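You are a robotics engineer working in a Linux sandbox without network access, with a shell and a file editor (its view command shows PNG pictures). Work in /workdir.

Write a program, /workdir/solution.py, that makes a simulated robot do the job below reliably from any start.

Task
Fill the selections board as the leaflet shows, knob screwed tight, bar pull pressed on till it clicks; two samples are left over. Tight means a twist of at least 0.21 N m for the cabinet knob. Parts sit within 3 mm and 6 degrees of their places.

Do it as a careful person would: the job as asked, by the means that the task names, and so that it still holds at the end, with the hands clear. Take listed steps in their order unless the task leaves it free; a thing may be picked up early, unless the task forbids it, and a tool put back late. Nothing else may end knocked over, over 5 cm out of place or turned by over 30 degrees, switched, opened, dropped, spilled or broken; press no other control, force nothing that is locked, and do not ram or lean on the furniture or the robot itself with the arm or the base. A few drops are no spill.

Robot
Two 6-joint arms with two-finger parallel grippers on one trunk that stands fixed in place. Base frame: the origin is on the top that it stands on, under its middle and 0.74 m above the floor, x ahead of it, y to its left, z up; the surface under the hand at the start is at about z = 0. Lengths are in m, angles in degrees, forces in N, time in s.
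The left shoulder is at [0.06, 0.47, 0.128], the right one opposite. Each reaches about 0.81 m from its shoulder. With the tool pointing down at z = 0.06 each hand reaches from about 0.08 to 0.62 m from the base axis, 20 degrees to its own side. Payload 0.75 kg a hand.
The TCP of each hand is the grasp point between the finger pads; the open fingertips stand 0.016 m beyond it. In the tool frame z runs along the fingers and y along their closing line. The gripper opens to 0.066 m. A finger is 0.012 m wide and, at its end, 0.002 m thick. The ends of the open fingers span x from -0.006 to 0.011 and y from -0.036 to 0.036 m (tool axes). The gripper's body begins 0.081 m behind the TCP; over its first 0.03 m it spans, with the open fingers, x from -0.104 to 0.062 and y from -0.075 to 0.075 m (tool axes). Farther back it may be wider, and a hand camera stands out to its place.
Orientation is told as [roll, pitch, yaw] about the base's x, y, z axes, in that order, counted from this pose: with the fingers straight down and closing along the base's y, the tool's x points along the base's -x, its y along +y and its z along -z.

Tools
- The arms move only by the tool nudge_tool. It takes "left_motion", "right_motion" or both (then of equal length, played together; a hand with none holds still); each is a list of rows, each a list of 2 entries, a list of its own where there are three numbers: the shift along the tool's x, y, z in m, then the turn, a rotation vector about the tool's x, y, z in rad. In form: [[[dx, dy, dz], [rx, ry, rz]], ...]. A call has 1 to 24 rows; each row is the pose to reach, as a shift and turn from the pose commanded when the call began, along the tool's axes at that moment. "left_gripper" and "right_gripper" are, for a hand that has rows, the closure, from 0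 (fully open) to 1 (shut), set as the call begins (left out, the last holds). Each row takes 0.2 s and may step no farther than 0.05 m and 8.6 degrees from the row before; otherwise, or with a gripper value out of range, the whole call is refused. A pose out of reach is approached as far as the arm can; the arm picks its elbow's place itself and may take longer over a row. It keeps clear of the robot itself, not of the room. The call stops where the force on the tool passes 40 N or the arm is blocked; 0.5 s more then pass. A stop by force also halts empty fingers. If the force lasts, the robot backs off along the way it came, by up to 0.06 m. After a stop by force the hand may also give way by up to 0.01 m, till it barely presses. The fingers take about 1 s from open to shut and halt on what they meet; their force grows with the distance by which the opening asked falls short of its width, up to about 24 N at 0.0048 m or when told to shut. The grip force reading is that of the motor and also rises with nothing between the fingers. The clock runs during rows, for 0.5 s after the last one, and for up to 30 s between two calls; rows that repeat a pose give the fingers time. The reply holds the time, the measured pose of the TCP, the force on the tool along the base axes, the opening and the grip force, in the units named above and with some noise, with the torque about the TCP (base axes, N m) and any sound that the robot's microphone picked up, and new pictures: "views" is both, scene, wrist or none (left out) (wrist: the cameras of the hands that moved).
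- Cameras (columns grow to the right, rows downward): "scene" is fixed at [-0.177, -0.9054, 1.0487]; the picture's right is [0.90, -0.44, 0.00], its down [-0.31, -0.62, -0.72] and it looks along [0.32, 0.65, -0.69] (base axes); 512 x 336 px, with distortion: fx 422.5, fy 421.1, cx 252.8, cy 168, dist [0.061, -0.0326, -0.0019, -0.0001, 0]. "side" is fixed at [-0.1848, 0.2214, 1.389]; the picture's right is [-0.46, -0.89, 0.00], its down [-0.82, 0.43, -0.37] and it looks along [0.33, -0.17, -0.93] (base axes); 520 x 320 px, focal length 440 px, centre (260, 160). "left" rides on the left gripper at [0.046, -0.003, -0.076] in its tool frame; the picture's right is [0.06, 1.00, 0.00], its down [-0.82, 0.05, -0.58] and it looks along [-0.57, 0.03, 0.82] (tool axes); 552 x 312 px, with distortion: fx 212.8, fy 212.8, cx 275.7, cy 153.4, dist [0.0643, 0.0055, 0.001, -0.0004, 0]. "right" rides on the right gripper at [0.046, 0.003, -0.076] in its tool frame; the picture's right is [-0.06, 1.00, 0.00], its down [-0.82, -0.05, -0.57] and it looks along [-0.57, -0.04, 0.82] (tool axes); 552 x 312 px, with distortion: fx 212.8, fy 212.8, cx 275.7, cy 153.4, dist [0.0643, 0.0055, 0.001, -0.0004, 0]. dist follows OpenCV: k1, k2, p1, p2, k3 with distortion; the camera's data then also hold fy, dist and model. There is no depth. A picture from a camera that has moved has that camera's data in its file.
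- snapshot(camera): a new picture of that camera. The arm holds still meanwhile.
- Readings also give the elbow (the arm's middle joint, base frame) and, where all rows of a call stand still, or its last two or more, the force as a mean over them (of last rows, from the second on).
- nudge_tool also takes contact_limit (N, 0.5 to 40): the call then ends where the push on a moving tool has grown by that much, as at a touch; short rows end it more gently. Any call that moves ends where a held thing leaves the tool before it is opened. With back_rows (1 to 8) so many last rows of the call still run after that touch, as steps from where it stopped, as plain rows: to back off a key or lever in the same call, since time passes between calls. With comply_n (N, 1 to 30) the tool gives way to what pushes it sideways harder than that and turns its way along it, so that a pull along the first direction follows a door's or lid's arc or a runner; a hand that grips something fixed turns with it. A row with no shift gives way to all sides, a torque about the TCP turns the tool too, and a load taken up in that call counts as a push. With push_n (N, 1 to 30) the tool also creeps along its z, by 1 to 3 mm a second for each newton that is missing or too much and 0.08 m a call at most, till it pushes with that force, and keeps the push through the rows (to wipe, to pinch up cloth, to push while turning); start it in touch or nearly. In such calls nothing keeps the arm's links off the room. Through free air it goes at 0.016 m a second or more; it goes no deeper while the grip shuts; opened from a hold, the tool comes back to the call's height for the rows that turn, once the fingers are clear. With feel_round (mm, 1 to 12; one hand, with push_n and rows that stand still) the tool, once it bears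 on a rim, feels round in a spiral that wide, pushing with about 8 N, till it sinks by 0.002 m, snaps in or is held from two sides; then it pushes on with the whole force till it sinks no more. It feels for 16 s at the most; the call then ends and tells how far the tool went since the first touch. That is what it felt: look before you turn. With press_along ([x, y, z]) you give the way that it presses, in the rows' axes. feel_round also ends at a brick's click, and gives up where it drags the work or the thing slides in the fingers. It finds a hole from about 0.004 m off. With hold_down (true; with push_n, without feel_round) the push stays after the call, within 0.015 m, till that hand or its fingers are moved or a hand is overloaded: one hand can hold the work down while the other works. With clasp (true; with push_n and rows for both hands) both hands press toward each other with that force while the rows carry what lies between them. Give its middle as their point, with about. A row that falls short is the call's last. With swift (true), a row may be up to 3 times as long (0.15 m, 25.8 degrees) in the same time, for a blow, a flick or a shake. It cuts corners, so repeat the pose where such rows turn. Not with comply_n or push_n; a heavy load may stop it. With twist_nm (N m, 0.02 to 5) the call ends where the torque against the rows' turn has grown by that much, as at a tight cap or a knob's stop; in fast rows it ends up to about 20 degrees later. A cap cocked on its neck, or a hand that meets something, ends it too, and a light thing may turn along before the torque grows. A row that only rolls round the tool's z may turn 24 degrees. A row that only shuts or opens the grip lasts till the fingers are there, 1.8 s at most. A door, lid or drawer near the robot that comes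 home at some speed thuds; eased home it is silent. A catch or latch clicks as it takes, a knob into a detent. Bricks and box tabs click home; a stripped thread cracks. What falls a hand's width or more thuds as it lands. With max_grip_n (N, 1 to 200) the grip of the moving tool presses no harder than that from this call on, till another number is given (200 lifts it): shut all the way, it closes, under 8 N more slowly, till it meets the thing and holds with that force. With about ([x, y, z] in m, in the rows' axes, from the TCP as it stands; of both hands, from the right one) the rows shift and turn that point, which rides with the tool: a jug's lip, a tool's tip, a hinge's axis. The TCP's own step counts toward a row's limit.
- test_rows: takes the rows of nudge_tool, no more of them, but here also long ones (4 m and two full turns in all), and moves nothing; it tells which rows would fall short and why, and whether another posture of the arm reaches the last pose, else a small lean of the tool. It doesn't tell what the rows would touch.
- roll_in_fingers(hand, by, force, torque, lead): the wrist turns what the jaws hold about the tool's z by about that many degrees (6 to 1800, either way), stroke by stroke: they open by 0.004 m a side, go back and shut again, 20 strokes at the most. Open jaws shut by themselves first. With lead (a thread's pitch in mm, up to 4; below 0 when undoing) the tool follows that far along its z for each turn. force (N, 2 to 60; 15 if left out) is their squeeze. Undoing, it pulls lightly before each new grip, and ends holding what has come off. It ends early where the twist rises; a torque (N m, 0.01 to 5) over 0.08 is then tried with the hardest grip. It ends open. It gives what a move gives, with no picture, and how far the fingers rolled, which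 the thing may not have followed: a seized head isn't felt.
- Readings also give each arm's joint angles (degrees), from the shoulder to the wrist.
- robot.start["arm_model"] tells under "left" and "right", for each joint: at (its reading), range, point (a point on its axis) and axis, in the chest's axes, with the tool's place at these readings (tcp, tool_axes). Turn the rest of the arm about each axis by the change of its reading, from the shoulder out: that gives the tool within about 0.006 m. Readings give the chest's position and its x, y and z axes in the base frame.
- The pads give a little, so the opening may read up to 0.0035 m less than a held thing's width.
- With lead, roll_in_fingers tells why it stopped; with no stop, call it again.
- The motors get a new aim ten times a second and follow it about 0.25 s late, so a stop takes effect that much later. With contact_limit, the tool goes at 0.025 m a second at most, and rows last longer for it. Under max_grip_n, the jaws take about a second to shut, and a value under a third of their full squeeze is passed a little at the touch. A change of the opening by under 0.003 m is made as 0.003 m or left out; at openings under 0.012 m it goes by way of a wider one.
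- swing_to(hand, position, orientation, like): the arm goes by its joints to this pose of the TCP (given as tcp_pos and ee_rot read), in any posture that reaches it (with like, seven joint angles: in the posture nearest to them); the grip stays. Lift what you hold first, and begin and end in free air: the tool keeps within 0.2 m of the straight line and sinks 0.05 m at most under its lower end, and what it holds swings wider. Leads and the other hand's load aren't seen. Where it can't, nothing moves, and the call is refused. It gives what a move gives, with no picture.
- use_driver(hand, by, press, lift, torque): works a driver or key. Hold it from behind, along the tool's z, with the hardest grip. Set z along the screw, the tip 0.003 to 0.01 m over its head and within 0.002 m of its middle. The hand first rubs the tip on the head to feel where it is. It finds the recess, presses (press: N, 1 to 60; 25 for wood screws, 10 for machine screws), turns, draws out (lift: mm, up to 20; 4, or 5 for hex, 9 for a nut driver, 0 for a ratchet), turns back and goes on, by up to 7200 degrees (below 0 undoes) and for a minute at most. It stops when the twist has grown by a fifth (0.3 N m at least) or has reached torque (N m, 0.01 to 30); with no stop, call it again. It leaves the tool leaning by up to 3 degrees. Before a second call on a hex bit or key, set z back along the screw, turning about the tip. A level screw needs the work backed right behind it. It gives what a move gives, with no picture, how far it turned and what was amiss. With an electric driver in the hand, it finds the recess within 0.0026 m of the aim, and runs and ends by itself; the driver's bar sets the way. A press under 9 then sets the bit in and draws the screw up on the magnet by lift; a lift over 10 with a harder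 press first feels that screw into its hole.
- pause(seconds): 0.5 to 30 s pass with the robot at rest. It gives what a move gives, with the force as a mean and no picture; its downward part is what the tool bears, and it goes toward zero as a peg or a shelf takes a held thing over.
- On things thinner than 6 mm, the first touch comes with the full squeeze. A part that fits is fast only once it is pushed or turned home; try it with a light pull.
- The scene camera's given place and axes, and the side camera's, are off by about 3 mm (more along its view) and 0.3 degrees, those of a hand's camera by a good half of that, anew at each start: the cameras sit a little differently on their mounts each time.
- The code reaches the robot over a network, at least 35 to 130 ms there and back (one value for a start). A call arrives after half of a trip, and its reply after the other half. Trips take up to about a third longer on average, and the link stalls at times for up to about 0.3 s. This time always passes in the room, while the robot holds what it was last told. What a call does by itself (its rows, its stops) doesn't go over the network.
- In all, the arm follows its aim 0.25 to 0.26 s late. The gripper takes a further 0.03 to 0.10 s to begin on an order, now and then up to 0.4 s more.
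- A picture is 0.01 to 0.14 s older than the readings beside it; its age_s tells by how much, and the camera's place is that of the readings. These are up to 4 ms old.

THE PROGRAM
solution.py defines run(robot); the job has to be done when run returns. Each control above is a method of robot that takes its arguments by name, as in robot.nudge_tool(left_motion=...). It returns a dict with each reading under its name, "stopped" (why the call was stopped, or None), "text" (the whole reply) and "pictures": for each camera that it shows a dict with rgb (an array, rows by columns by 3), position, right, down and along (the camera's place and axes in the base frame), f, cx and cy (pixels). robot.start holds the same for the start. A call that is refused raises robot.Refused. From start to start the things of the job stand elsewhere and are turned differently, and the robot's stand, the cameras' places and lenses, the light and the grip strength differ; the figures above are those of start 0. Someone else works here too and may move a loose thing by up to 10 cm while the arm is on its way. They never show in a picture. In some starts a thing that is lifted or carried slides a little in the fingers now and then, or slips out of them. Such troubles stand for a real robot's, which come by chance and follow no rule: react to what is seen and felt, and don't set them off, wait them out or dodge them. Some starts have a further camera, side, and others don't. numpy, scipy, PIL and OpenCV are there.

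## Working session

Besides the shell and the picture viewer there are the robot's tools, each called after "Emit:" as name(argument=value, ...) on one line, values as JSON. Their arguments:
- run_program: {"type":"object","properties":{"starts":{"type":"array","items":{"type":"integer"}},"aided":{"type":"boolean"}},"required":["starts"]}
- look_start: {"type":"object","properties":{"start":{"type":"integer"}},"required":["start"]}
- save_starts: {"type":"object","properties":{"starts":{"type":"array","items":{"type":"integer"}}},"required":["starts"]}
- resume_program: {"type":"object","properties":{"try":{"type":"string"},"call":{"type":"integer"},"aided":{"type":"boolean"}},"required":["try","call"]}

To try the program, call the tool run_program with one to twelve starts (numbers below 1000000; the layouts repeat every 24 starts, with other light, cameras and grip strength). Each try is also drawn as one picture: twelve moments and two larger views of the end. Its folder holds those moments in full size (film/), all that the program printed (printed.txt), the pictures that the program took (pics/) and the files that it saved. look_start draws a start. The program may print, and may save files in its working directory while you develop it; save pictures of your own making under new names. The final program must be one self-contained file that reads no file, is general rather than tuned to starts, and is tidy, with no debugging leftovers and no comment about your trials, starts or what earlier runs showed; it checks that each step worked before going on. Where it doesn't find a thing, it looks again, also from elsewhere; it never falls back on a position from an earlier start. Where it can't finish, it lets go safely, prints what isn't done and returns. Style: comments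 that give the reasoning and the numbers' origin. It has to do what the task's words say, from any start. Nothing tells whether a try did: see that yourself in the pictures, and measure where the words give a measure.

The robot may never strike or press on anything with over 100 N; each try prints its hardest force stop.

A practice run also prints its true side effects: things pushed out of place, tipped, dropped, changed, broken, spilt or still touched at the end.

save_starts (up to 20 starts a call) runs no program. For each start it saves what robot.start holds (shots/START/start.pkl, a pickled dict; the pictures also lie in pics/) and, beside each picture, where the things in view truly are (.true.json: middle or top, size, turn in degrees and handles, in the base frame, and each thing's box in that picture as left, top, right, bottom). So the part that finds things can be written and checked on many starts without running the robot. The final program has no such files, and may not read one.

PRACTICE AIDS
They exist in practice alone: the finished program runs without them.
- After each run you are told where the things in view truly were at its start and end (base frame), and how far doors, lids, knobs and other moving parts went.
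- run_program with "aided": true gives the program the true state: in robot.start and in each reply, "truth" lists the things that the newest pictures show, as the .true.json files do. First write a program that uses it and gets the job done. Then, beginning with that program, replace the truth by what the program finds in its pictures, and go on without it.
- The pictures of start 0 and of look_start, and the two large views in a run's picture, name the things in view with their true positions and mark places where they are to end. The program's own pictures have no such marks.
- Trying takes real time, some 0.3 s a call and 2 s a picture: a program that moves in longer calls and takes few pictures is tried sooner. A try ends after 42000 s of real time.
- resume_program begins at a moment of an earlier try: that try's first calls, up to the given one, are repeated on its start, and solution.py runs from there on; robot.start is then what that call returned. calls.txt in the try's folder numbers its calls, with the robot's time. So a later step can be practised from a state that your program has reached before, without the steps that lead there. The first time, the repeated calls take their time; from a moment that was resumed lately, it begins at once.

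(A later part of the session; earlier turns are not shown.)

```bash
cd /workdir && cat src/50_hand.py src/60_plan.py
```

```text
# --------------------------------------------------------------------------------------
# One arm: what its readings truly mean, and how to move it
# --------------------------------------------------------------------------------------
# How far an arm may be off what it reads: its six joints' zeros, its base against the board
# (shift, turn) and its camera on the gripper (shift, turn). The wrist has the large errors.
ERROR_SPREAD = np.r_[np.array([0.6, 0.8, 0.8, 3, 3, 3]) * DEG,
                     np.array([50, 50, 5]) * MM, np.array([0.8, 0.8, 8]) * DEG,
                     np.array([2, 2, 2]) * MM, np.array([0.2, 0.2, 0.2]) * DEG]


# The joints stick and slip by 0.2 to 0.8 degrees, but do so alike each time a motion is repeated.
# So every approach takes one path: these heights, with the joints that a descent would leave
# at rest (turret and the two rolls) swept in from one side. The sweep is up to 20 mm wide, and a
# rising tool stays up to 15 mm low, so it has to begin well above the parts' tops.
APPROACH_HEIGHTS = np.array([48, 48, 48, 42, 35, 28, 22.5, 18, 13.5, 9, 4.5, 0, 0]) * MM
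APPROACH_SWEEP = np.outer([3, 3, 3, 2, 1] + [0] * 8, [1, 0, 0, 1, 0, 1]) * 2 / 3 * DEG

# Shoulder, elbow and wrist with the tool 0.15 m high and 0.25 m out: clear of mast and leaflet.
FOLDED = np.array([np.nan, -18, 123, np.nan, 75, np.nan]) * DEG


class Trouble(Exception):
    """A step has not worked; the job has to look again and try anew."""


class Hand:
    def __init__(self, robot, side):
        self.robot, self.side = robot, side
        self.chain = Chain(robot.start, side)
        self.outward = np.sign(self.chain.shoulder[1])  # 1 for the left arm, -1 for the right
        self.note(robot.start)
        self.command = self.read
        self.adrift = False  # whether the controller's command may differ from self.command
        self.lens = View(robot.start["pictures"][side])
        self.camera_read = inverse(self.read) @ self.lens.read
        self.lead = np.zeros(6)  # by how much its joints' aims have to lead an approach
        self.heard = ""
        self.held = None  # the part in the fingers
        self.grip = None  # its pose in the tool's frame
        self.first_grip = None  # the same as it was taken
        self.source = None  # the hold at which it was taken
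        self.forget()

    def forget(self):
        self.base_guess = pose()
        self.errors = np.zeros(len(ERROR_SPREAD))
        self.sightings, self.finger_shifts = [], []
        self.table = None

    def note(self, reply):
        angles = Rotation.from_euler("xyz", reply[self.side + "_ee_rot"], degrees=True)
        self.read = pose(reply[self.side + "_tcp_pos"], angles.as_matrix() @ TOOL_DOWN)
        self.width = reply[self.side + "_width"]
        self.force = np.array(reply[self.side + "_ft_force"], float)
        self.twist = -np.dot(reply[self.side + "_ft_torque"], self.read[:3, 2])  # against a right-hand turn

    def call(self, control, **arguments):
        try:
            reply = getattr(self.robot, control)(**arguments)
        except self.robot.Refused as refusal:
            raise Trouble(f"the robot refused a call: {refusal}") from None
        self.heard += "".join(line for line in reply["text"].splitlines() if line.startswith("heard"))
        return reply

    # ---- the error model ----
    def base(self, errors=None):
        """The robot's base frame in the world, which is the board's frame as it first stood."""
        errors = self.errors if errors is None else errors
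        return moved(self.base_guess, errors[..., 6:12], np.zeros(3))

    def mount(self, errors=None):
        """The camera in the tool's frame."""
        errors = self.errors if errors is None else errors
        return moved(self.camera_read, errors[..., 12:])

    def tool_at(self, q):
        return self.base() @ self.chain.forward(q + self.errors[:6])

    def joints_for(self, tool):
        return wrap(self.chain.joints(inverse(self.base()) @ tool) - self.errors[:6])

    @property
    def shoulder(self):
        return apply(self.base(), self.chain.shoulder[None])[0]

    @property
    def tool(self):
        """Where the tool truly is."""
        return self.tool_at(self.chain.joints(self.read))

    @property
    def aim(self):
        """Where the tool has been told to be."""
        return self.tool_at(self.chain.joints(self.command))

    def calibrate(self):
        """Fit the errors to all sightings of the board so far."""
        q, seen, information = map(np.array, zip(*self.sightings))
        # Play in the joints leaves about 0.3 mm and 0.06 degrees that no fixed error explains.
        play = np.diag([0.3 * MM] * 3 + [0.06 * DEG] * 3) ** 2
        whiten = np.swapaxes(np.linalg.cholesky(np.linalg.inv(np.linalg.inv(information) + play)), 1, 2)

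        def misses(steps):
            errors = self.errors + steps
            cameras = (self.base(errors)[:, None] @ self.chain.forward(q + errors[:, None, :6])
                       @ self.mount(errors)[:, None])
            gaps = difference(cameras.reshape(-1, 4, 4), np.tile(seen, (len(steps), 1, 1)))
            return (whiten @ gaps.reshape(len(steps), -1, 6, 1)).reshape(len(steps), -1)

        prior, centre = 1 / ERROR_SPREAD**2, np.zeros(len(ERROR_SPREAD))
        if self.finger_shifts:
            prior[12:15], centre[12:15] = 1 / (0.4 * MM) ** 2, np.median(self.finger_shifts, axis=0)
        for number in range(5):
            miss, jacobian = slopes(misses, len(ERROR_SPREAD))
            size = (miss**2).reshape(-1, 6).mean(axis=1)
            weight = np.repeat(1 / (1 + size / 3) if number else np.ones_like(size), 6)
            self.errors = self.errors - np.linalg.solve(
                jacobian.T @ (jacobian * weight[:, None]) + np.diag(prior),
                jacobian.T @ (weight * miss) + prior * (self.errors - centre))
        return np.sqrt(size)

    def look(self):
        """A new picture, placed in the world, with the fingers masked."""
        view = View(self.call("snapshot", camera=self.side)["pictures"][self.side])
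        both = np.array([self.read, view.read @ inverse(self.camera_read)])
        view.joints = self.chain.joints(both).mean(axis=0)
        view.tool = self.tool_at(view.joints)
        view.pose = view.tool @ self.mount()
        view.hidden = finger_mask(view, self.mount(), self.width)
        if self.table is not None:
            read_colours(view, self.table)
        keep(self, view)  #D
        return view

    # ---- motion ----
    def reaches(self, tools):
        """How far the joints stay from their limits at these poses; below zero if out of reach."""
        return self.chain.margin(self.joints_for(np.asarray(tools)))

    def rows(self, aims):
        """These poses of the tool as the controller's commands, and as the rows of a call."""
        wanted = self.joints_for(np.array(aims))
        joints = np.clip(wanted, *(self.chain.limits + [0.3 * DEG, -0.3 * DEG]).T)
        if not (abs(wanted - joints) < 2 * DEG).all():
            raise Trouble(f"a pose is out of the {self.side} arm's reach")
        commands = self.chain.forward(joints)
        steps = difference(inverse(self.command) @ commands, pose())
        for before, step in zip(steps, steps[1:]):  # let a turn run on beyond half a circle
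            if np.linalg.norm(step[3:] - before[3:]) > np.pi:
                step[3:] -= 2 * np.pi * unit(step[3:])
        return commands, {self.side + "_motion": [[s[:3].tolist(), s[3:].tolist()] for s in steps]}

    def allowed(self, aims):
        """Whether the controller, which keeps clear of the robot itself, would follow this path."""
        if self.reaches(aims).min() < min(self.reaches(self.aim) - DEG, 0):
            return False
        some = np.unique(np.linspace(0, len(aims) - 1, 24).round().astype(int))
        return "short" not in self.call("test_rows", **self.rows(np.array(aims)[some])[1])["text"]

    def play(self, aims, **options):
        """One call with a row for each of these poses. Returns why it was stopped, if it was."""
        commands, rows = self.rows(aims)
        reply = self.call("nudge_tool", **rows, **options)
        self.note(reply)
        stopped = reply["stopped"] or ("it fell short" if "out of reach" in reply["text"] else None)
        self.command = self.read if stopped else commands[-1]
        self.adrift |= bool(stopped)
        # The pads give by up to 3.5 mm, so a narrower reading means empty fingers.
        if self.held and self.width < self.held.width - 5 * MM:
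            lost, self.held = self.held, None
            lost.pose, self.adrift = None, True
            raise Trouble(f"the {lost.name} has slipped out of the fingers")
        return stopped

    def move(self, aims):
        """Follow a path of any length; 23 rows a call keep its turn under half a circle."""
        for first in range(0, len(aims), 23):
            stopped = self.play(aims[first:first + 23])
            if stopped:
                raise Trouble(f"the {self.side} arm was stopped: {stopped}")

    def line(self, goal, stride=30 * MM, start=None):
        """Rows along the straight line to goal."""
        start = self.aim if start is None else start
        gap = difference(goal, start)
        count = int(max(np.linalg.norm(gap[:3]) / stride, np.linalg.norm(gap[3:]) / (6 * DEG))) + 1
        return list(moved(start, np.arange(1, count + 1)[:, None] / count * gap))

    def shift(self, shift, stride=10 * MM):
        self.move(self.line(shifted(self.aim, shift), stride))

    def arc(self, goal, start=None, fold=0.0):
        """Rows along a straight line of the joints, which is in reach if both its ends are.

        With fold, up to 1, the arm first draws in, then turns, and then reaches out again."""
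        a, b = self.joints_for(np.array([self.aim if start is None else start, goal]))
        share = np.linspace(0, 1, 257)[:, None]
        q = a + np.clip((share - fold / 4) / (1 - fold / 2), 0, 1) * (b - a)
        drawn = fold * np.minimum(4 * np.minimum(share, 1 - share), 1)
        return thinned(self.tool_at(q + drawn * np.nan_to_num(FOLDED - q)))

    def approach(self, goal, lead):
        """Rise, then come down to goal by the one path that all approaches take."""
        q = self.joints_for(pose(goal[:3, 3] + APPROACH_HEIGHTS[:, None] * UP, goal[:3, :3]))
        if np.isnan(q).any():
            raise Trouble(f"a pose is out of the {self.side} arm's reach")
        down = self.tool_at(q + lead - APPROACH_SWEEP)
        risen = shifted(self.aim, UP * max(down[0, 2, 3] - self.aim[2, 3], 0))
        self.move(self.line(risen, 20 * MM) + [risen] + self.line(down[0], start=risen) + list(down[1:]))

    def push(self, goal, down):
        """Press down a little harder, steering back to goal, off which the soft joints would skid."""
        miss = difference(self.tool, goal) * [1, 1, 0, 1, 1, 0]
        return self.play(self.line(moved(self.aim, -0.7 * miss - [0, 0, down, 0, 0, 0]), 1.5 * MM))

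    def roll(self, angle, stride, **options):
        """Turn about the tool's z, by 23 strides at most. Returns why it was stopped, if it was."""
        count = int(np.ceil(abs(angle) / stride - 1e-6))
        return self.play(self.aim @ flat_pose(0, 0, 0, np.arange(1, count + 1) / count * angle), **options)

    def wound(self, tools):
        """The last joint's right-hand turn about the tool's z at these poses."""
        return self.chain.mirror * self.joints_for(tools)[..., 5]

    def open(self, width=OPEN):
        self.held = None
        self.play([self.aim] * 2, **{self.side + "_gripper": float(np.clip(1 - width / OPEN, 0, 1))})

    def shut(self, force=200):
        self.play([self.aim] * 3, max_grip_n=force, **{self.side + "_gripper": 1.0})

    def regain(self):
        """After a stop the command is known only roughly; an absolute move, upward, sets it anew."""
        command = shifted(self.command, UP * 20 * MM)
        angles = Rotation.from_matrix(command[:3, :3] @ TOOL_DOWN).as_euler("xyz", degrees=True)
        joints = np.insert(self.chain.joints(command) / DEG, 2, 0.0)
        reply = self.call("swing_to", hand=self.side, position=command[:3, 3].tolist(),
                          orientation=angles.tolist(), like=joints.tolist())
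        self.note(reply)
        self.command, self.adrift = (self.read, True) if reply["stopped"] else (command, False)


def thinned(path):
    """As few of these close-set poses as keep the steps within 35 mm and 7.5 degrees a row."""
    steps = difference(path[1:], path[:-1])
    sizes = np.maximum(np.linalg.norm(steps[:, :3], axis=1) / (35 * MM),
                       np.linalg.norm(steps[:, 3:], axis=1) / (7.5 * DEG))
    rows, gone = [path[0]], 0.0
    for here, size in zip(path, sizes):
        if gone + size > 1:
            rows.append(here)
            gone = 0.0
        gone += size
    return rows + [path[-1]]


class Descent:
    """Learns, by repeating an approach, by how much the joints' aims have to lead the goal."""

    LIMIT = np.array([1.5, 2, 2, 4, 4, 4]) * DEG  # friction and weight never ask for more

    def __init__(self, hand):
        self.hand, self.lead, self.goal, self.count = hand, hand.lead, None, 0

    def to(self, goal):
        self.goal = goal
        self.hand.approach(goal, self.lead)

    def learn(self, tool):
        """Take in where the last approach has ended, and tell by how far that missed."""
        reached, wanted = self.hand.joints_for(np.array([tool, self.goal]))
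        self.count += 1
        # The falling gain averages over the joints' jerks.
        gain = max(self.count**-0.7, 0.35)
        self.lead = np.clip(self.lead - gain * (reached - wanted), -self.LIMIT, self.LIMIT)
        if self.count == 1:  # a first approach always ends in free air, so it holds for others too
            self.hand.lead = self.hand.lead + 0.6 * (self.lead - self.hand.lead)
        log('   lead', mmd(difference(tool, self.goal)), self.lead / DEG)  #D
        return np.linalg.norm(tool[:3, 3] - self.goal[:3, 3])

    def rehearse(self, goal, tolerance=0.0, tries=1):
        for _ in range(tries):
            self.to(goal)
            if self.learn(self.hand.tool) < tolerance:
                break


# --------------------------------------------------------------------------------------
# Planning: which hand takes a part how, by way of which places, and along which path
# --------------------------------------------------------------------------------------
PAD = np.array([3.8 * MM, 0, TIP])  # midway between the fingertips, in the tool's frame
ROOMY = 40 * MM  # more room than this is not told apart
FIRST_TURN = 255 * DEG  # the wrist's turn that works the knob onto its stud before it is let go


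def grid(xs, ys, zs):
    return np.stack(np.meshgrid(xs, ys, zs), axis=-1).reshape(-1, 3) * MM


def finger_points(opening):
    """Points over both fingers, which taper from their feet to a tip of 12 by 2.5 mm."""
    z = np.array([16, 13, 10, 7, 4, 0, -5, -12, -20, -30, -41, -60])
    back, front, thick = (np.interp(z, [-81, -41, 16], sizes)
                          for sizes in ([-35, -23, -2], [35, 26, 10], [42, 31, 2.5]))
    points = np.vstack([np.c_[back + share * (front - back), outer * thick, z] for share, outer in
                        ((0, 0), (0, 1), (0.25, 1), (0.5, 1), (0.75, 1), (1, 1), (1, 0))])
    points = points * MM + [0, opening / 2, 0]
    return np.vstack([points, points * [1, -1, 1]])


# The gripper's body as the robot's description gives it, its camera, and the wrist behind it.
HOUSING = np.vstack([grid(np.linspace(-104, 62, 9), np.linspace(-75, 75, 8), [-81]),
                     grid([-104, 62], np.linspace(-75, 75, 6), [-111]),
                     grid(np.linspace(-70, 30, 4), [-75, 75], [-111]),
                     grid([32, 62], [-16, 16], [-62]),
                     grid([-70, 0, 62], [-60, 0, 60], [-140]), grid([-45, 0, 45], [-45, 0, 45], [-190])])


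def clearance(tools, points, obstacles, overhang=False):
    """For each pose of the tool, how far these points of it stay from the obstacles.

    With overhang, what is lower than all the points does not count. The table is granted
    10 mm: its height is well known, and a part that is set down touches it first."""
    points = apply(tools, points)
    low, high = points.min(axis=1), points.max(axis=1)
    room = np.minimum(low[:, 2] + 10 * MM, ROOMY)
    for body, T in obstacles:
        corners = apply(T, body.corners)
        near = ((low < corners.max(axis=0) + ROOMY) & (high > corners.min(axis=0) - ROOMY)).all(axis=1)
        if overhang:
            near &= low[:, 2] < corners[:, 2].max()
        local = apply(inverse(T), points[near])
        close = ((local > body.low - ROOMY) & (local < body.high + ROOMY)).all(axis=-1)
        distances = np.full(close.shape, ROOMY)
        distances[close] = body.distances(local[close])
        room[near] = np.minimum(room[near], distances.min(axis=1))
    return room


def shortage(have, want, least):
    """A cost that is 1 at want, grows fast below it and is endless below least."""
    return np.where(have > least, (want / np.maximum(have, least)) ** 2, np.inf)


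class Grasp:
    """The tool's pose in a part's frame, what it costs, and whether it can seat the part."""

    def __init__(self, tip, axes, cost=0.0, seats=True, on_tool=PAD):
        self.tool = pose(np.array(tip) * MM - axes @ on_tool, axes)
        self.cost, self.seats = cost, seats


def grasps(part):
    leans = np.array([0, -10, 10, -20, 20, -30, 30]) * DEG
    # Leaning forward costs more: the camera then looks flatly along the table.
    costs = (leans / np.where(leans > 0, 22 * DEG, 30 * DEG)) ** 2
    if part.name != "pull":
        # The fingertips end 3 mm above a recess's rim, and take the knob round its whole head.
        # A slab is held 20 mm off its middle, so that the camera sees both of its ends.
        along = -20 * (part.period == 180 * DEG)
        tip = {"backplate": 4, "knob": 12}.get(part.name, min(part.height / MM - 9, 10))
        yaw = 90 * DEG if part.period == 60 * DEG else 0  # a hexagon's flats face x
        axial = part.name == "knob"  # the wrist has to turn it about its own axis
        return [Grasp([along, 0, tip + 6 * abs(np.sin(lean))], tool_axes(yaw, lean), cost,
                      not (axial and lean), PAD * [not axial, 1, 1])
                for lean, cost in zip(leans, costs) if part.name != "backplate" or abs(lean) < 25 * DEG]
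    # Upright, the bar is held off its middle for the same reason.
    found = [Grasp([-16, 0, 21], tool_axes(0, lean), cost) for lean, cost in zip(leans[:3], costs)]
    lying = part.rests[1][:3, :3].T
    for yaw in (0, np.pi):
        found += [Grasp([0, -3 + 6 * abs(np.sin(lean)), 26.5], lying @ tool_axes(yaw, lean), cost, False)
                  for lean, cost in zip(leans[:5], costs)]
    # To stand it up, the fingers take a post, closing along the bar. Slanting by 36 degrees while
    # it lies and by 54 once it stands, the gripper's body stays just clear of the table.
    slanted = lying @ tool_axes(-90 * DEG, -36 * DEG)
    return found + [Grasp([x / MM, -0.8, 8], slanted, 0.0, False, np.array([-1.3 * MM, 0, TIP]))
                    for x in (-POST, POST)]


class Hold:
    """One hand's fingers round a part that is at pose, and how far they open there."""

    def __init__(self, hand, grasp, pose, opening):
        self.hand, self.grasp, self.pose, self.opening = hand, grasp, pose, opening
        self.tool = pose @ grasp.tool


class Planner:
    RELAY = 3.0  # the cost of putting a part down and taking it up again

    def __init__(self, scene, hands):
        self.scene, self.hands = scene, hands

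    def board_in_view(self, hand, tools):
        """How much of the board's pattern the camera sees ahead of the fingers; 1 is plenty."""
        local = apply(inverse(tools @ hand.mount()) @ self.scene.board, BOARD_EDGES.points[::4])
        uv = hand.lens.pixels(local)
        shown = hand.lens.clear(uv) & (uv[..., 1] < hand.lens.centre[1] + 20) & (local[..., 2] > 0)
        return (shown * (0.1 / np.maximum(local[..., 2], 0.08)) ** 2).sum(axis=1) / 30

    def rate(self, hand, part, tools, at_seat):
        """The cost of each of these poses of the tool, and the opening that suits it."""
        risen = pose(tools[:, :3, 3] + 65 * MM * UP, tools[:, :3, :3])  # where approaches begin
        costs = shortage(np.minimum(hand.reaches(tools), hand.reaches(risen)), 10 * DEG, 3.5 * DEG)
        # Far out, a jerk of the shoulder moves the tool by 4 mm; a wound wrist makes for long ways.
        far = np.linalg.norm(tools[:, :2, 3] - hand.shoulder[:2], axis=1)
        costs += (np.maximum(far - 0.5, 0) / 0.08) ** 2 + 0.3 * np.nan_to_num(hand.wound(tools) / np.pi) ** 2
        if at_seat and part.name == "knob":
            costs[hand.wound(tools) > 165 * DEG - FIRST_TURN] = np.inf
        openings, some = np.zeros(len(tools)), np.isfinite(costs)
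        if some.any():
            tools, obstacles = tools[some], self.scene.obstacles(part)
            room = np.minimum(*(clearance(T, HOUSING, obstacles) for T in (tools, risen[some])))
            costs[some] += shortage(room, 13 * MM, 6 * MM)
            # The tool swerves by up to 5 mm as it lifts, so the fingers open wide where they can.
            widths = part.width + np.array([18, 12, 8]) * MM
            tight = np.array([shortage(clearance(tools, finger_points(width), obstacles, True), 4 * MM, MM)
                              for width in widths]) + [[0], [0.4], [1.2]]
            costs[some] += tight.min(axis=0)
            openings[some] = widths[tight.argmin(axis=0)]
            if at_seat:
                costs[some] += 0.5 / (0.2 + self.board_in_view(hand, tools))
        return costs, openings

    def relay_poses(self, part):
        """A few roomy places, handy for one arm or for both, in every attitude."""
        places, room = self.scene.free_places(part)
        if not len(places):
            return []
        # An arm works best about 0.4 m from its shoulder.
        strain = [abs(np.linalg.norm(places - hand.shoulder[:2], axis=1) - 0.4) for hand in self.hands]
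        chosen = []
        for awkward in strain + [np.maximum(*strain)]:
            merit = np.minimum(room, 70 * MM) - 0.3 * awkward
            for _ in range(2):
                chosen.append(places[merit.argmax()])
                merit[np.linalg.norm(places - chosen[-1], axis=1) < 80 * MM] -= 1
        return [flat_pose(*at, 0, yaw) @ rest for at in np.unique(chosen, axis=0) for rest in part.rests
                for yaw in np.arange(0, (part.period if rest[2, 2] > 0.5 else 2 * np.pi) or 1e-3, 30 * DEG)]

    def table_of_costs(self, part, poses, ways, seat=None):
        """Costs and openings by pose of the part, way of holding it and twin of that pose."""
        twins = np.array(poses)[:, None] @ part.twins()
        costs, openings = np.full((2, len(poses), len(ways), twins.shape[1]), np.inf)
        for k, (hand, grasp) in enumerate(ways):
            if grasp.seats or not seat:
                rated = self.rate(hand, part, (twins @ grasp.tool).reshape(-1, 4, 4), seat)
                costs[:, k], openings[:, k] = np.reshape(rated, (2, len(poses), -1))
        return twins, costs + np.array([grasp.cost for _, grasp in ways])[:, None], openings

    def at_seat(self, part, ways):
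        # At its seat a part is reckoned 2 mm high: it may drop the last bit.
        seat = shifted(self.scene.board @ self.scene.seat(part), 2 * MM * UP)
        return self.table_of_costs(part, [seat], ways, True)

    def best_at_seat(self, part, choices):
        """The best hold on a seated part with one of these grasps."""
        ways = [(hand, grasp) for hand in self.hands for grasp in choices]
        (twins,), (costs,), (openings,) = self.at_seat(part, ways)
        if np.isinf(costs.min()):
            raise Trouble(f"no hand can get at the {part.name} on the board")
        way, twin = np.unravel_index(costs.argmin(), costs.shape)
        return Hold(*ways[way], shifted(twins[twin], -2 * MM * UP), openings[way, twin])

    def next_move(self, part, possible):
        """The holds at which to take a part and to let it go, and whether that is its seat.

        Holds that the test possible turns down are left out."""
        ways = [(hand, grasp) for hand in self.hands for grasp in grasps(part)]
        tables = [self.table_of_costs(part, [part.pose], ways), self.at_seat(part, ways)]
        relays = self.relay_poses(part)
        tables += [self.table_of_costs(part, relays, ways)] if relays else []
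        twins, costs, openings = (np.concatenate(column) for column in zip(*tables))
        for _ in range(40):
            best = costs.min(axis=2)
            # What is still to pay once the part lies at each pose: 0 is its start and 1 its seat.
            onward = np.where(np.arange(len(best)) == 1, 0.0, np.inf)
            for _ in range(2 * bool(relays)):
                onward[2:] = self.RELAY + (best[2:] + (best + onward[:, None]).min(axis=0)).min(axis=1)
            total = best[0] + best + onward[:, None]
            if np.isinf(total.min()):
                break
            target, way = np.unravel_index(total.argmin(), total.shape)
            holds = []
            for k in (0, target):
                twin = costs[k, way].argmin()
                hold = Hold(*ways[way], twins[k, twin], openings[k, way, twin])
                hold.cost = total.min()  #D
                if not possible(hold):
                    log('refused', part.name, k, way, twin)  #D
                    costs[k, way, twin] = np.inf
                    break
                holds.append(hold)
            else:
                return *holds, target == 1
        raise Trouble(f"no hand can take the {part.name} from where it is to its place")

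    def route(self, hand, goal, then=None, must=False):
        """Rows from where the hand is to goal.

        None if every path is too tight, or if the controller would not follow it on to then.
        With must, the least tight one will do."""
        if hand.reaches(goal) < 0:
            return None
        points = np.vstack([HOUSING, finger_points(hand.width)[::2]])
        if hand.held:
            points = np.vstack([points, apply(hand.grip, hand.held.body.points[::5])])
        obstacles = self.scene.obstacles(hand.held)
        found, roomy = [], False
        for count, (path, detour) in enumerate(paths(hand, goal)):
            room = clearance(np.array(path), points, obstacles)
            roomy |= room.min() > min(room[0], room[-1], 16 * MM) - 2 * MM
            if must or room.min() > min(room[0], room[-1], 6 * MM) - MM:
                danger = ((20 * MM / np.maximum(room, MM)) ** 3 - (20 * MM / ROOMY) ** 3).sum()
                found.append((danger + detour, path))
            if roomy and count >= 11:
                break
        for _, path in sorted(found, key=lambda entry: entry[0])[:12 if must else 3]:
            if hand.allowed(path + ([] if then is None else [then])):
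                self.last_room = clearance(np.array(path), points, obstacles)  #D
                return path
        return None


def paths(hand, goal):
    """Ways to goal that go up, across by the joints, and down, each with a cost for its detour.

    Twelve plain ones come first. The others bend at random, for the gripper's wide body may have
    to turn sooner, later or elsewhere so as not to swing into the leaflet or the mast."""
    random = np.random.default_rng(0)
    for bent in [False] + [True] * 6:
        for height in (70 * MM, 100 * MM, 140 * MM, 200 * MM):
            a, b = (highest(hand, T, height) for T in (hand.aim, goal))
            for fold in (0, 0.5, 1):
                if not bent:
                    across = hand.arc(b, a, fold)
                else:
                    first, last = hand.joints_for(np.array([a, b]))
                    q = first + random.uniform(0, 1, 4)[[0, 1, 1, 2, 1, 3]] * (last - first)
                    q[0] += random.uniform(-1, 1) * 35 * DEG
                    via = hand.tool_at(q + fold * random.uniform() * np.nan_to_num(FOLDED - q))
                    across = hand.arc(via, a) + hand.arc(b, via)
                # The arm trails its aim, so it waits a row at each corner.
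                yield hand.line(a, 15 * MM) + across + [b] + hand.line(goal, 15 * MM, b), 20 * height + 2 * fold


def above(tool, height=40 * MM):
    return shifted(tool, height * UP)


def highest(hand, tool, height):
    """The tool raised to this height, or as far toward it as the arm reaches."""
    poses = pose(tool[:3, 3] + np.linspace(0, max(height - tool[2, 3], 0), 12)[:, None] * UP, tool[:3, :3])
    margins = hand.reaches(poses)
    return poses[np.cumprod(margins > min(2 * DEG, margins[0] - 0.5 * DEG)).sum() - 1]
```

```bash
cd /workdir && cat src/10_geometry.py src/20_camera.py src/25_fingers.py src/30_board.py
```

```text
import cv2
import numpy as np
from scipy.spatial.transform import Rotation

MM = 0.001
DEG = np.pi / 180
UP = np.array([0.0, 0.0, 1.0])
TOOL_DOWN = np.diag([-1.0, 1.0, -1.0])  # the tool's axes at roll = pitch = yaw = 0


# --------------------------------------------------------------------------------------
# Geometry. A pose is a 4 x 4 matrix; most helpers also take stacks of them.
# --------------------------------------------------------------------------------------
def pose(position=(0, 0, 0), rotation=np.eye(3)):
    position, rotation = np.asarray(position, float), np.asarray(rotation, float)
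    out = np.zeros(np.broadcast_shapes(position.shape[:-1], rotation.shape[:-2]) + (4, 4))
    out[..., :3, :3], out[..., :3, 3], out[..., 3, 3] = rotation, position, 1
    return out


def inverse(T):
    back = np.swapaxes(T[..., :3, :3], -1, -2)
    return pose(-(back @ T[..., :3, 3:])[..., 0], back)


def apply(T, points):
    return points @ np.swapaxes(T[..., :3, :3], -1, -2) + T[..., None, :3, 3]


def turn(axis, angle):
    """Rotation about axis 0, 1 or 2."""
    c, s = np.cos(angle), np.sin(angle)
    i, j = (axis + 1) % 3, (axis + 2) % 3
    out = np.zeros(np.shape(angle) + (3, 3))
    out[..., axis, axis] = 1
    out[..., i, i], out[..., i, j], out[..., j, i], out[..., j, j] = c, -s, s, c
    return out


def rotation_of(vector):
    return Rotation.from_rotvec(vector).as_matrix()


def vector_of(rotation):
    return Rotation.from_matrix(rotation).as_rotvec()


def moved(T, step, pivot=None):
    """T shifted by step[:3] and turned by step[3:] about pivot, all in the outer frame."""
    step = np.asarray(step, float)
    pivot = T[:3, 3] if pivot is None else pivot
    spin = rotation_of(step[..., 3:])
    return pose(pivot + spin @ (T[:3, 3] - pivot) + step[..., :3], spin @ T[:3, :3])


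def shifted(T, shift):
    return pose(T[:3, 3] + shift, T[:3, :3])


def difference(A, B):
    """The step for which moved(B, step) is A."""
    spin = A[..., :3, :3] @ np.swapaxes(B[..., :3, :3], -1, -2)
    return np.concatenate([A[..., :3, 3] - B[..., :3, 3], vector_of(spin)], axis=-1)


def flat_pose(x, y, z, yaw):
    return pose(np.stack(np.broadcast_arrays(x, y, z), axis=-1), turn(2, yaw))


def yaw_of(T):
    return np.arctan2(T[1, 0], T[0, 0])


def tool_axes(yaw, lean=0.0):
    """Fingers down, yawed, then leaning toward the side that the hand's camera looks to."""
    return turn(2, yaw) @ turn(1, -lean) @ TOOL_DOWN


def wrap(angle, period=2 * np.pi):
    return (angle + period / 2) % period - period / 2


def unit(v):
    return v / (np.linalg.norm(v, axis=-1, keepdims=True) + 1e-12)


class Chain:
    """Closed-form kinematics of one arm: turret, two links in a plane, spherical wrist."""

    MOVING = [0, 1, 3, 4, 5, 6]  # the third of the seven listed joints is a dummy

    def __init__(self, start, side):
        model = start["arm_model"][side]
        points = np.array(model["point"])
        upper = points[3] - points[1]
        self.mirror = np.sign(model["axis"][0][2])
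        self.shoulder = points[1] + start["chest position"]
        self.upper = np.linalg.norm(upper)
        self.fore = np.linalg.norm(points[5] - points[3])
        self.hand = np.linalg.norm(model["tcp"] - points[5])
        self.limits = np.array(model["range"])[self.MOVING] * DEG
        # The elbow stands a little ahead of the line that the shoulder's reading tells.
        outward = turn(2, self.mirror * model["at"][0] * DEG)[:, 0]
        self.bend = np.arctan2(upper @ outward, upper[2]) - model["at"][1] * DEG

    def forward(self, q):
        q = np.moveaxis(np.asarray(q, float), -1, 0)
        turret = turn(2, self.mirror * q[0])
        upper = turret @ turn(1, q[1] + self.bend)
        fore = turret @ turn(1, q[1] + q[2])
        tool = fore @ turn(2, self.mirror * q[3]) @ turn(1, q[4]) @ turn(2, self.mirror * q[5])
        return pose(self.shoulder + self.upper * upper[..., 2] + self.fore * fore[..., 2]
                    + self.hand * tool[..., 2], tool)

    def joints(self, T):
        """Joint angles with the elbow up and the wrist bent down; NaN where out of reach."""
        wrist = T[..., :3, 3] - self.hand * T[..., :3, 2] - self.shoulder
        out, up = np.hypot(wrist[..., 0], wrist[..., 1]), wrist[..., 2]
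        azimuth = np.arctan2(wrist[..., 1], wrist[..., 0])
        cosine = (out**2 + up**2 - self.upper**2 - self.fore**2) / (2 * self.upper * self.fore)
        elbow = np.arccos(np.where(abs(cosine) <= 1, cosine, np.nan))
        lift = np.arctan2(out, up) - np.arctan2(self.fore * np.sin(elbow),
                                                self.upper + self.fore * np.cos(elbow))
        rest = turn(1, -lift - elbow) @ turn(2, -azimuth) @ T[..., :3, :3]
        return np.stack([self.mirror * azimuth, lift - self.bend, elbow + self.bend,
                         self.mirror * np.arctan2(rest[..., 1, 2], rest[..., 0, 2]),
                         np.arccos(np.clip(rest[..., 2, 2], -1, 1)),
                         self.mirror * np.arctan2(rest[..., 2, 1], -rest[..., 2, 0])], axis=-1)

    def margin(self, q):
        """How far the joints are from their limits, a straight elbow and a straight wrist."""
        low, high = self.limits.T.copy()
        low[2], low[4] = self.bend + 8 * DEG, 15 * DEG
        low[3], high[3] = -100 * DEG, 100 * DEG
        return np.nan_to_num(np.minimum(q - low, high - q).min(axis=-1), nan=-1.0)


# --------------------------------------------------------------------------------------
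# Pictures, and fitting the edges of a known shape to them
# --------------------------------------------------------------------------------------
def sample(image, uv):
    """Bilinear look-up at pixel positions of shape (rows, columns, 2)."""
    uv = np.clip(uv, -1e4, 1e4).astype(np.float32)
    return cv2.remap(image, uv[..., 0], uv[..., 1], cv2.INTER_LINEAR,
                     borderMode=cv2.BORDER_REPLICATE)


class View:
    """One picture with its lens, the camera's pose and the pixels that the fingers hide."""

    def __init__(self, picture):
        self.rgb = np.asarray(picture["rgb"])
        axes = np.array([picture["right"], picture["down"], picture["along"]], float).T
        self.read = pose(picture["position"], Rotation.from_matrix(axes).as_matrix())
        self.pose = self.read
        self.focal = np.array([picture["f"], picture.get("fy", picture["f"])], float)
        self.centre = np.array([picture["cx"], picture["cy"]], float)
        self.dist = np.array(picture.get("dist", np.zeros(5)), float)
        self.hidden = np.zeros(self.rgb.shape[:2], np.uint8)

    def logs(self):
        """Log brightness, warmth (red over blue) and greenness: shade changes only the first."""
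        r, g, b = np.moveaxis(np.log(self.rgb.astype(np.float32) + 6), -1, 0)
        return np.dstack([(r + g + b) / 3, r - b, g - (r + b) / 2])

    def pixels(self, local):
        """Pixel positions of points in the camera's frame."""
        xy = np.clip(local[..., :2] / np.maximum(local[..., 2:], 1e-4), -2.5, 2.5)
        x, y = xy[..., 0], xy[..., 1]
        k1, k2, p1, p2, k3 = self.dist
        r = x * x + y * y
        gain = 1 + r * (k1 + r * (k2 + r * k3))
        return self.centre + self.focal * np.stack(
            [x * gain + 2 * p1 * x * y + p2 * (r + 2 * x * x),
             y * gain + 2 * p2 * x * y + p1 * (r + 2 * y * y)], axis=-1)

    def project(self, points):
        return self.pixels((points - self.pose[:3, 3]) @ self.pose[:3, :3])

    def clear(self, uv, border=3):
        """Which pixel positions are in the picture and not behind a finger."""
        rows, columns = self.hidden.shape
        u, v = uv[..., 0], uv[..., 1]
        inside = (u > border) & (u < columns - 1 - border) & (v > border) & (v < rows - 1 - border)
        return inside & (self.hidden[np.clip(v, 0, rows - 1).astype(int),
                                     np.clip(u, 0, columns - 1).astype(int)] == 0)

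    def normals(self, T, edges):
        """Pixels of the edges of a body at T in the camera's frame, and their normals."""
        local = apply(T, edges.points)
        uv = self.pixels(local)
        along = self.pixels(local + 0.1 * MM * edges.tangents @ T[:3, :3].T) - uv
        across = self.pixels(local + 0.1 * MM * edges.outward @ T[:3, :3].T) - uv
        normal = unit(along[:, ::-1] * [1, -1])
        return uv, normal * np.sign((normal * across).sum(axis=1, keepdims=True))


class Edges:
    """Points on a body's edges, each with the edge's direction, a side and a label."""

    def __init__(self, points, tangents, outward, labels=0):
        self.points = np.asarray(points, float)
        self.tangents = np.broadcast_to(tangents, self.points.shape)
        self.outward = np.broadcast_to(outward, self.points.shape)
        self.labels = np.broadcast_to(labels, len(self.points))

    def __len__(self):
        return len(self.points)

    def __getitem__(self, keep):
        return Edges(self.points[keep], self.tangents[keep], self.outward[keep], self.labels[keep])

    @staticmethod
    def joined(parts):
        return Edges(*(np.concatenate([getattr(part, name) for part in parts])
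                       for name in ("points", "tangents", "outward", "labels")))


def rectangle(length, width):
    return np.array([[-1, -1], [1, -1], [1, 1], [-1, 1]]) * [length / 2, width / 2]


def regular(across, corners):
    """A regular polygon, anticlockwise, with one flat facing x."""
    angles = (np.arange(corners) + 0.5) * 2 * np.pi / corners
    return across / 2 / np.cos(np.pi / corners) * np.c_[np.cos(angles), np.sin(angles)]


def rim(polygon, z, spacing, side=1, label=0):
    """Edges round a level polygon; side -1 makes them face inward."""
    parts = []
    for a, b in zip(polygon, np.roll(polygon, -1, axis=0)):
        length = np.linalg.norm(b - a)
        count = max(1, int(length / spacing))
        tangent = np.r_[(b - a) / length, 0]
        along = (np.arange(count) + 0.5) / count * length
        parts.append(Edges(np.r_[a, z] + along[:, None] * tangent, tangent,
                           side * np.cross(tangent, UP), label))
    return Edges.joined(parts)


def profiles(image, uv, normal, reach):
    """The image across each edge point, every quarter pixel, averaged along the edge."""
    steps = np.arange(-reach - 0.75, reach + 0.76, 0.25)
    line = uv[:, None] + steps[None, :, None] * normal[:, None]
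    along = (normal[:, ::-1] * [1, -1])[:, None]
    values = sum(sample(image, line + k * along) for k in (-1, 0, 1)) / 3
    return steps[3:-3], values[:, 6:] - values[:, :-6]


def nearest_peak(steps, strength, reach):
    """Offset and height of the best peak in each row, near ones preferred."""
    middle = strength[:, 1:-1]
    peak = (middle >= strength[:, :-2]) & (middle > strength[:, 2:])
    best = np.argmax(np.where(peak, middle * np.exp(-0.6 * (steps[1:-1] / reach) ** 2), -9), axis=1)
    rows = np.arange(len(best))
    a, b, c = (strength[rows, best + k] for k in range(3))
    fraction = np.clip(0.5 * (a - c) / np.minimum(a - 2 * b + c, -1e-9), -1, 1)
    return steps[best + 1] + 0.25 * fraction, np.where(peak[rows, best], b, 0)


def slopes(function, size):
    """Value and Jacobian at zero of a function that takes a stack of steps."""
    values = function(np.vstack([np.zeros(size), 1e-6 * np.eye(size)]))
    return values[0], (values[1:] - values[0]).T / 1e-6


def evolve(score, spread, rounds, first=3000, later=600):
    """Population search for the step with the best score(steps, round)."""
    random = np.random.default_rng(0)
    steps = random.normal(size=(first, len(spread))) * spread
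    steps[0] = 0
    for number in range(rounds):
        prior = 0.003 * ((steps / spread) ** 2).sum(axis=1)
        elite = steps[np.argsort(prior - score(steps, number))[:40]]
        a, b, c = elite[random.integers(len(elite), size=(3, later))]
        noise = random.normal(size=a.shape) * spread * 0.05 * 0.8**number
        steps = np.vstack([elite, a + 0.45 * (b - c) + noise])
    return elite[0]


# --------------------------------------------------------------------------------------
# The fingers as their own camera sees them
# --------------------------------------------------------------------------------------
OPEN = 66 * MM
TIP = 16 * MM  # how far the fingertips stand beyond the TCP

# One finger's outline in the tool's frame, y counted from its pad: a point on the outer
# ridge, the near and the far corner of the tip, and a point on the far inner edge.
FINGER = np.array([[15.9, 21, -23.4], [8.9, 0.1, 16.2], [-1.3, -0.1, 15.9], [-20.9, 5.45, -38.4]]) * MM


def finger_outlines(width):
    return [(FINGER + [0, width / 2, 0]) * [1, side, 1] for side in (-1, 1)]


def finger_mask(view, mount, width):
    """The pixels hidden by the fingers and by the round feet that they stand on."""
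    mask = np.zeros(view.rgb.shape[:2], np.uint8)
    for side, outline in zip((-1, 1), finger_outlines(width)):
        ridge, near, far, inner = view.pixels(apply(inverse(mount), outline))
        foot = view.pixels(apply(inverse(mount), np.array(
            [[24 * MM, side * (width / 2 + y), -41.5 * MM] for y in (8 * MM, 20 * MM)])))
        down = far + 3 * (inner - far)
        for corners in ([near + 5 * (ridge - near), near, far, down],
                        [foot[0] + 20 * (foot[1] - foot[0]), foot[0], down]):
            polygon = np.array(corners + [down + [side * 2000, 0]])
            cv2.fillPoly(mask, [np.round(polygon).astype(np.int32)], 1)
    return cv2.dilate(mask, np.ones((5, 5), np.uint8))


def fit_fingers(view, mount, width):
    """The camera's mount shifted so that the fingers' outlines fit, and the share that does."""
    parts = []
    for side, (ridge, near, far, inner) in zip((-1, 1), finger_outlines(width)):
        for a, b, outward, count in ((near, ridge, [1, 0, 1], 30), (near, far, [0, -side, 0], 8),
                                     (far, inner, [0, -side, 0], 30)):
            along = np.linspace(0.15, 0.85, count)[:, None]
            parts.append(Edges(a + along * (b - a), unit(b - a), outward))
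    edges = Edges.joined(parts)
    bright = np.sqrt(view.rgb.astype(np.float32).mean(axis=2))
    for reach in (12, 8, 4, 2, 2):
        uv, normal = view.normals(inverse(mount), edges)
        offset, height = nearest_peak(*profiles(bright, uv, normal, reach), reach)
        found = uv + offset[:, None] * normal
        for number in range(4):
            miss, jacobian = slopes(lambda steps: ((view.pixels(
                (edges.points - mount[:3, 3] - steps[:, None]) @ mount[:3, :3]) - found)
                * normal).sum(axis=-1), 3)
            weight = np.clip(height, 0, 2) / (1 + (miss / (reach * 0.5**number)) ** 2) + 1e-6
            mount = shifted(mount, -np.linalg.solve(jacobian.T @ (jacobian * weight[:, None]),
                                                    jacobian.T @ (weight * miss)))
    return mount, np.mean((abs(miss) < 0.5) & (height > 0.5))


# --------------------------------------------------------------------------------------
# The board. Its frame has the origin on the table under its middle, x toward the leaflet
# and y to the left. The figures were measured by triangulation from hand-camera pictures.
# --------------------------------------------------------------------------------------
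BOARD_SIZE = (219 * MM, 348.6 * MM)
BOARD_TOP, RECESS_FLOOR = 18 * MM, 12 * MM
DOOR_MIDDLE, DOOR_SIZE, DOOR_TOP = np.array([40, -103]) * MM, (113.7 * MM, 115.6 * MM), 30 * MM
STUD, STUD_FOOT, STUD_TOP = np.array([40, -95]) * MM, 24.5 * MM, 45 * MM
PINS, PIN_TOP = np.array([40, -146]) * MM, 39.5 * MM  # midway between the two pins
LABELS = np.array([[-28, 100], [-28, 0], [-28, -103], [-99.1, 100], [-99.1, -72]]) * MM
LABEL_SHAPE = rectangle(11.4 * MM, 56.3 * MM)

# Which sample goes into which recess, in the order of the leaflet's steps 2 to 5.
RECESSES = {
    "oak": ((40, 135), rectangle(111 * MM, 46.9 * MM)),
    "walnut": ((40, 68), rectangle(111 * MM, 46.9 * MM)),
    "marble": ((72, 0), rectangle(45.9 * MM, 45.9 * MM)),
    "granite": ((8, 0), rectangle(45.9 * MM, 45.9 * MM)),
    "teal": ((-68, 135), regular(42.8 * MM, 6)),
    "orange": ((-68, 68), regular(42.8 * MM, 6)),
    "green": ((-68, -12), regular(38.7 * MM, 28)),
    "blue": ((-68, -72), regular(38.7 * MM, 28)),
    "yellow": ((-68, -132), regular(38.7 * MM, 28)),
}
RECESS_RIMS = {name: np.array(at) * MM + shape for name, (at, shape) in RECESSES.items()}
DOOR_RIM = DOOR_MIDDLE + rectangle(*DOOR_SIZE)
DOOR_PANEL = STUD + rectangle(49.8 * MM, 39.8 * MM)

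# Every edge faces its brighter side. The label tells recesses (their number), outlines
# that show only against what lies behind them (-2) and the rest (-1).
BOARD_EDGES = Edges.joined(
    [rim(shape, BOARD_TOP, 4 * MM, 1, number) for number, shape in enumerate(RECESS_RIMS.values())]
    + [rim(at + LABEL_SHAPE, BOARD_TOP, 4 * MM, -1, -1) for at in LABELS]
    + [rim(DOOR_PANEL, DOOR_TOP, 4 * MM, 1, -1), rim(DOOR_RIM, DOOR_TOP, 5 * MM, -1, -2),
       rim(rectangle(*BOARD_SIZE), BOARD_TOP, 7 * MM, 1, -2)])


def board_edges(eye, blockers):
    """The edges that can be seen from eye, past these (body, pose) pairs; all in the board's frame."""
    edges = BOARD_EDGES
    points, sight = edges.points, eye - edges.points
    low = points[:, 2] < DOOR_TOP - MM
    facing = (sight * edges.outward).sum(axis=1) * np.where(low, 1, -1) > 0
    crossing = points + sight * ((DOOR_TOP - points[:, 2]) / sight[:, 2])[:, None]
    hidden = low & (abs(crossing[:, :2] - DOOR_MIDDLE) < np.add(DOOR_SIZE, 3 * MM) / 2).all(1)
    for body, T in blockers:
        local = apply(inverse(T), np.vstack([eye, points]))
        hidden |= body.pierced(local[1:], local[0], False, 2 * MM)
    return edges[~(hidden | facing & (edges.labels == -2))]


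def fit_board(view, camera, spread, pivot, blockers=()):
    """The camera's pose in the board's frame that lays the board's edges on the picture.

    The search begins at camera, which may be off by spread (shift, and turn about pivot).
    Returns the pose, its information matrix and the share of the edge points found."""
    edges = board_edges(camera[:3, 3], blockers)
    bright = view.logs()[..., 0].copy()
    uv, normal = view.normals(inverse(camera), edges)
    seen = view.clear(uv)
    if seen.sum() < 25:
        return camera, None, 0.0
    every = 1 + seen.sum() // 200
    points, normal = edges.points[seen][::every], normal[seen][::every]
    doubt = view.focal[0] * max(spread[3:].max(), spread[0] / np.linalg.norm(camera[:3, 3] - pivot))
    blurs = [blur for blur in (5, 5, 4, 3, 3, 2, 2, 1.5, 1.5, 1, 1) if blur < 1.5 + doubt / 2]
    gradients = {}
    for blur in set(blurs):
        smooth = cv2.GaussianBlur(bright, (0, 0), blur)
        free = cv2.dilate(view.hidden, np.ones((int(2 * blur) + 1,) * 2, np.uint8)) == 0
        gradients[blur] = np.dstack([cv2.Sobel(smooth, cv2.CV_32F, 1 - k, k, scale=blur / 8) * free
                                     for k in (0, 1)])

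    def score(steps, number):
        uv = view.pixels(apply(inverse(moved(camera, steps, pivot)), points))
        rise = (sample(gradients[blurs[number]], uv) * normal).sum(axis=-1)
        return np.tanh(rise / 0.05).mean(axis=1)

    def misses(cameras):
        return ((view.pixels(apply(inverse(cameras), points)) - found) * normal).sum(axis=-1)

    step = evolve(score, spread, len(blurs), *((6000, 1200) if spread[3] > DEG else (1000, 300)))
    for reach in (3, 2, 2, 2):
        uv, normal = view.normals(inverse(moved(camera, step, pivot)), edges)
        seen = view.clear(uv)
        if seen.sum() < 25:
            return camera, None, 0.0
        points, uv, normal = edges.points[seen], uv[seen], normal[seen]
        offset, height = nearest_peak(*profiles(bright, uv, normal, reach), reach)
        found = uv + offset[:, None] * normal
        trust = np.clip(height / 0.12, 0, 1) * (height > 0.03)
        for _ in range(3):
            miss, jacobian = slopes(lambda steps: misses(moved(camera, step + steps, pivot)), 6)
            weight = trust / (1 + (miss / (0.2 * reach)) ** 2)
            step = step - np.linalg.solve(jacobian.T @ (jacobian * weight[:, None]) + np.diag(spread**-2),
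                                          jacobian.T @ (weight * miss) + step / spread**2)
    camera = moved(camera, step, pivot)
    miss, jacobian = slopes(lambda steps: misses(moved(camera, steps)), 6)
    # Neighbouring edge points err together, hence 0.5 px where a single one gives 0.2 px.
    information = jacobian.T @ (jacobian * weight[:, None]) / 0.5**2 + 100 * np.eye(6)
    return camera, information, np.mean((abs(miss) < 0.7) & (trust > 0.2))


def board_template(pixel):
    """Brightness and warmth of the board from above, against those of the table."""
    half = int(0.23 / pixel)
    image = np.zeros((2 * half + 1, 2 * half + 1, 2), np.float32)

    def paint(polygon, value):
        cv2.fillPoly(image, [np.round((polygon[:, ::-1] / pixel + half) * 16).astype(np.int32)],
                     value, shift=4)

    paint(rectangle(*BOARD_SIZE), (-0.35, -0.4))
    for shape in RECESS_RIMS.values():
        paint(shape, (-0.55, -0.4))
    for shape in [DOOR_RIM] + [at + LABEL_SHAPE for at in LABELS]:
        paint(shape, (0.1, -0.15))
    return image


def locate_board(view):
    """A first guess of the board's pose: correlate its plan with the picture laid flat."""
    pixel = 4 * MM
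    xs, ys = np.arange(-0.1, 0.7, pixel), np.arange(-0.48, 0.48, pixel)
    uv = view.project(np.stack(np.broadcast_arrays(xs[:, None], ys, BOARD_TOP), axis=-1))
    seen = view.clear(uv).astype(np.float32)[..., None]

    def band(image, weight):
        def mean(blur):
            total = cv2.GaussianBlur(weight, (0, 0), blur)[..., None] + 1e-3
            return cv2.GaussianBlur(image * weight, (0, 0), blur) / total
        return np.clip((mean(1.2) - mean(7)) * np.float32([1, 2]), -0.3, 0.3) * weight

    flat = band(sample(view.logs(), uv)[..., :2], seen)
    plan = board_template(pixel)
    plan = band(plan, np.ones_like(plan[..., :1]))
    half, best = len(plan) // 2, (-np.inf, None)
    for yaw in range(-40, 41, 4):
        spin = cv2.getRotationMatrix2D((half, half), yaw, 1)
        match = cv2.matchTemplate(flat, cv2.warpAffine(plan, spin, plan.shape[:2]), cv2.TM_CCORR)
        row, column = np.unravel_index(match.argmax(), match.shape)
        if match.max() > best[0]:
            best = match.max(), flat_pose(xs[row + half], ys[column + half], 0, yaw * DEG)
    return best[1]
```

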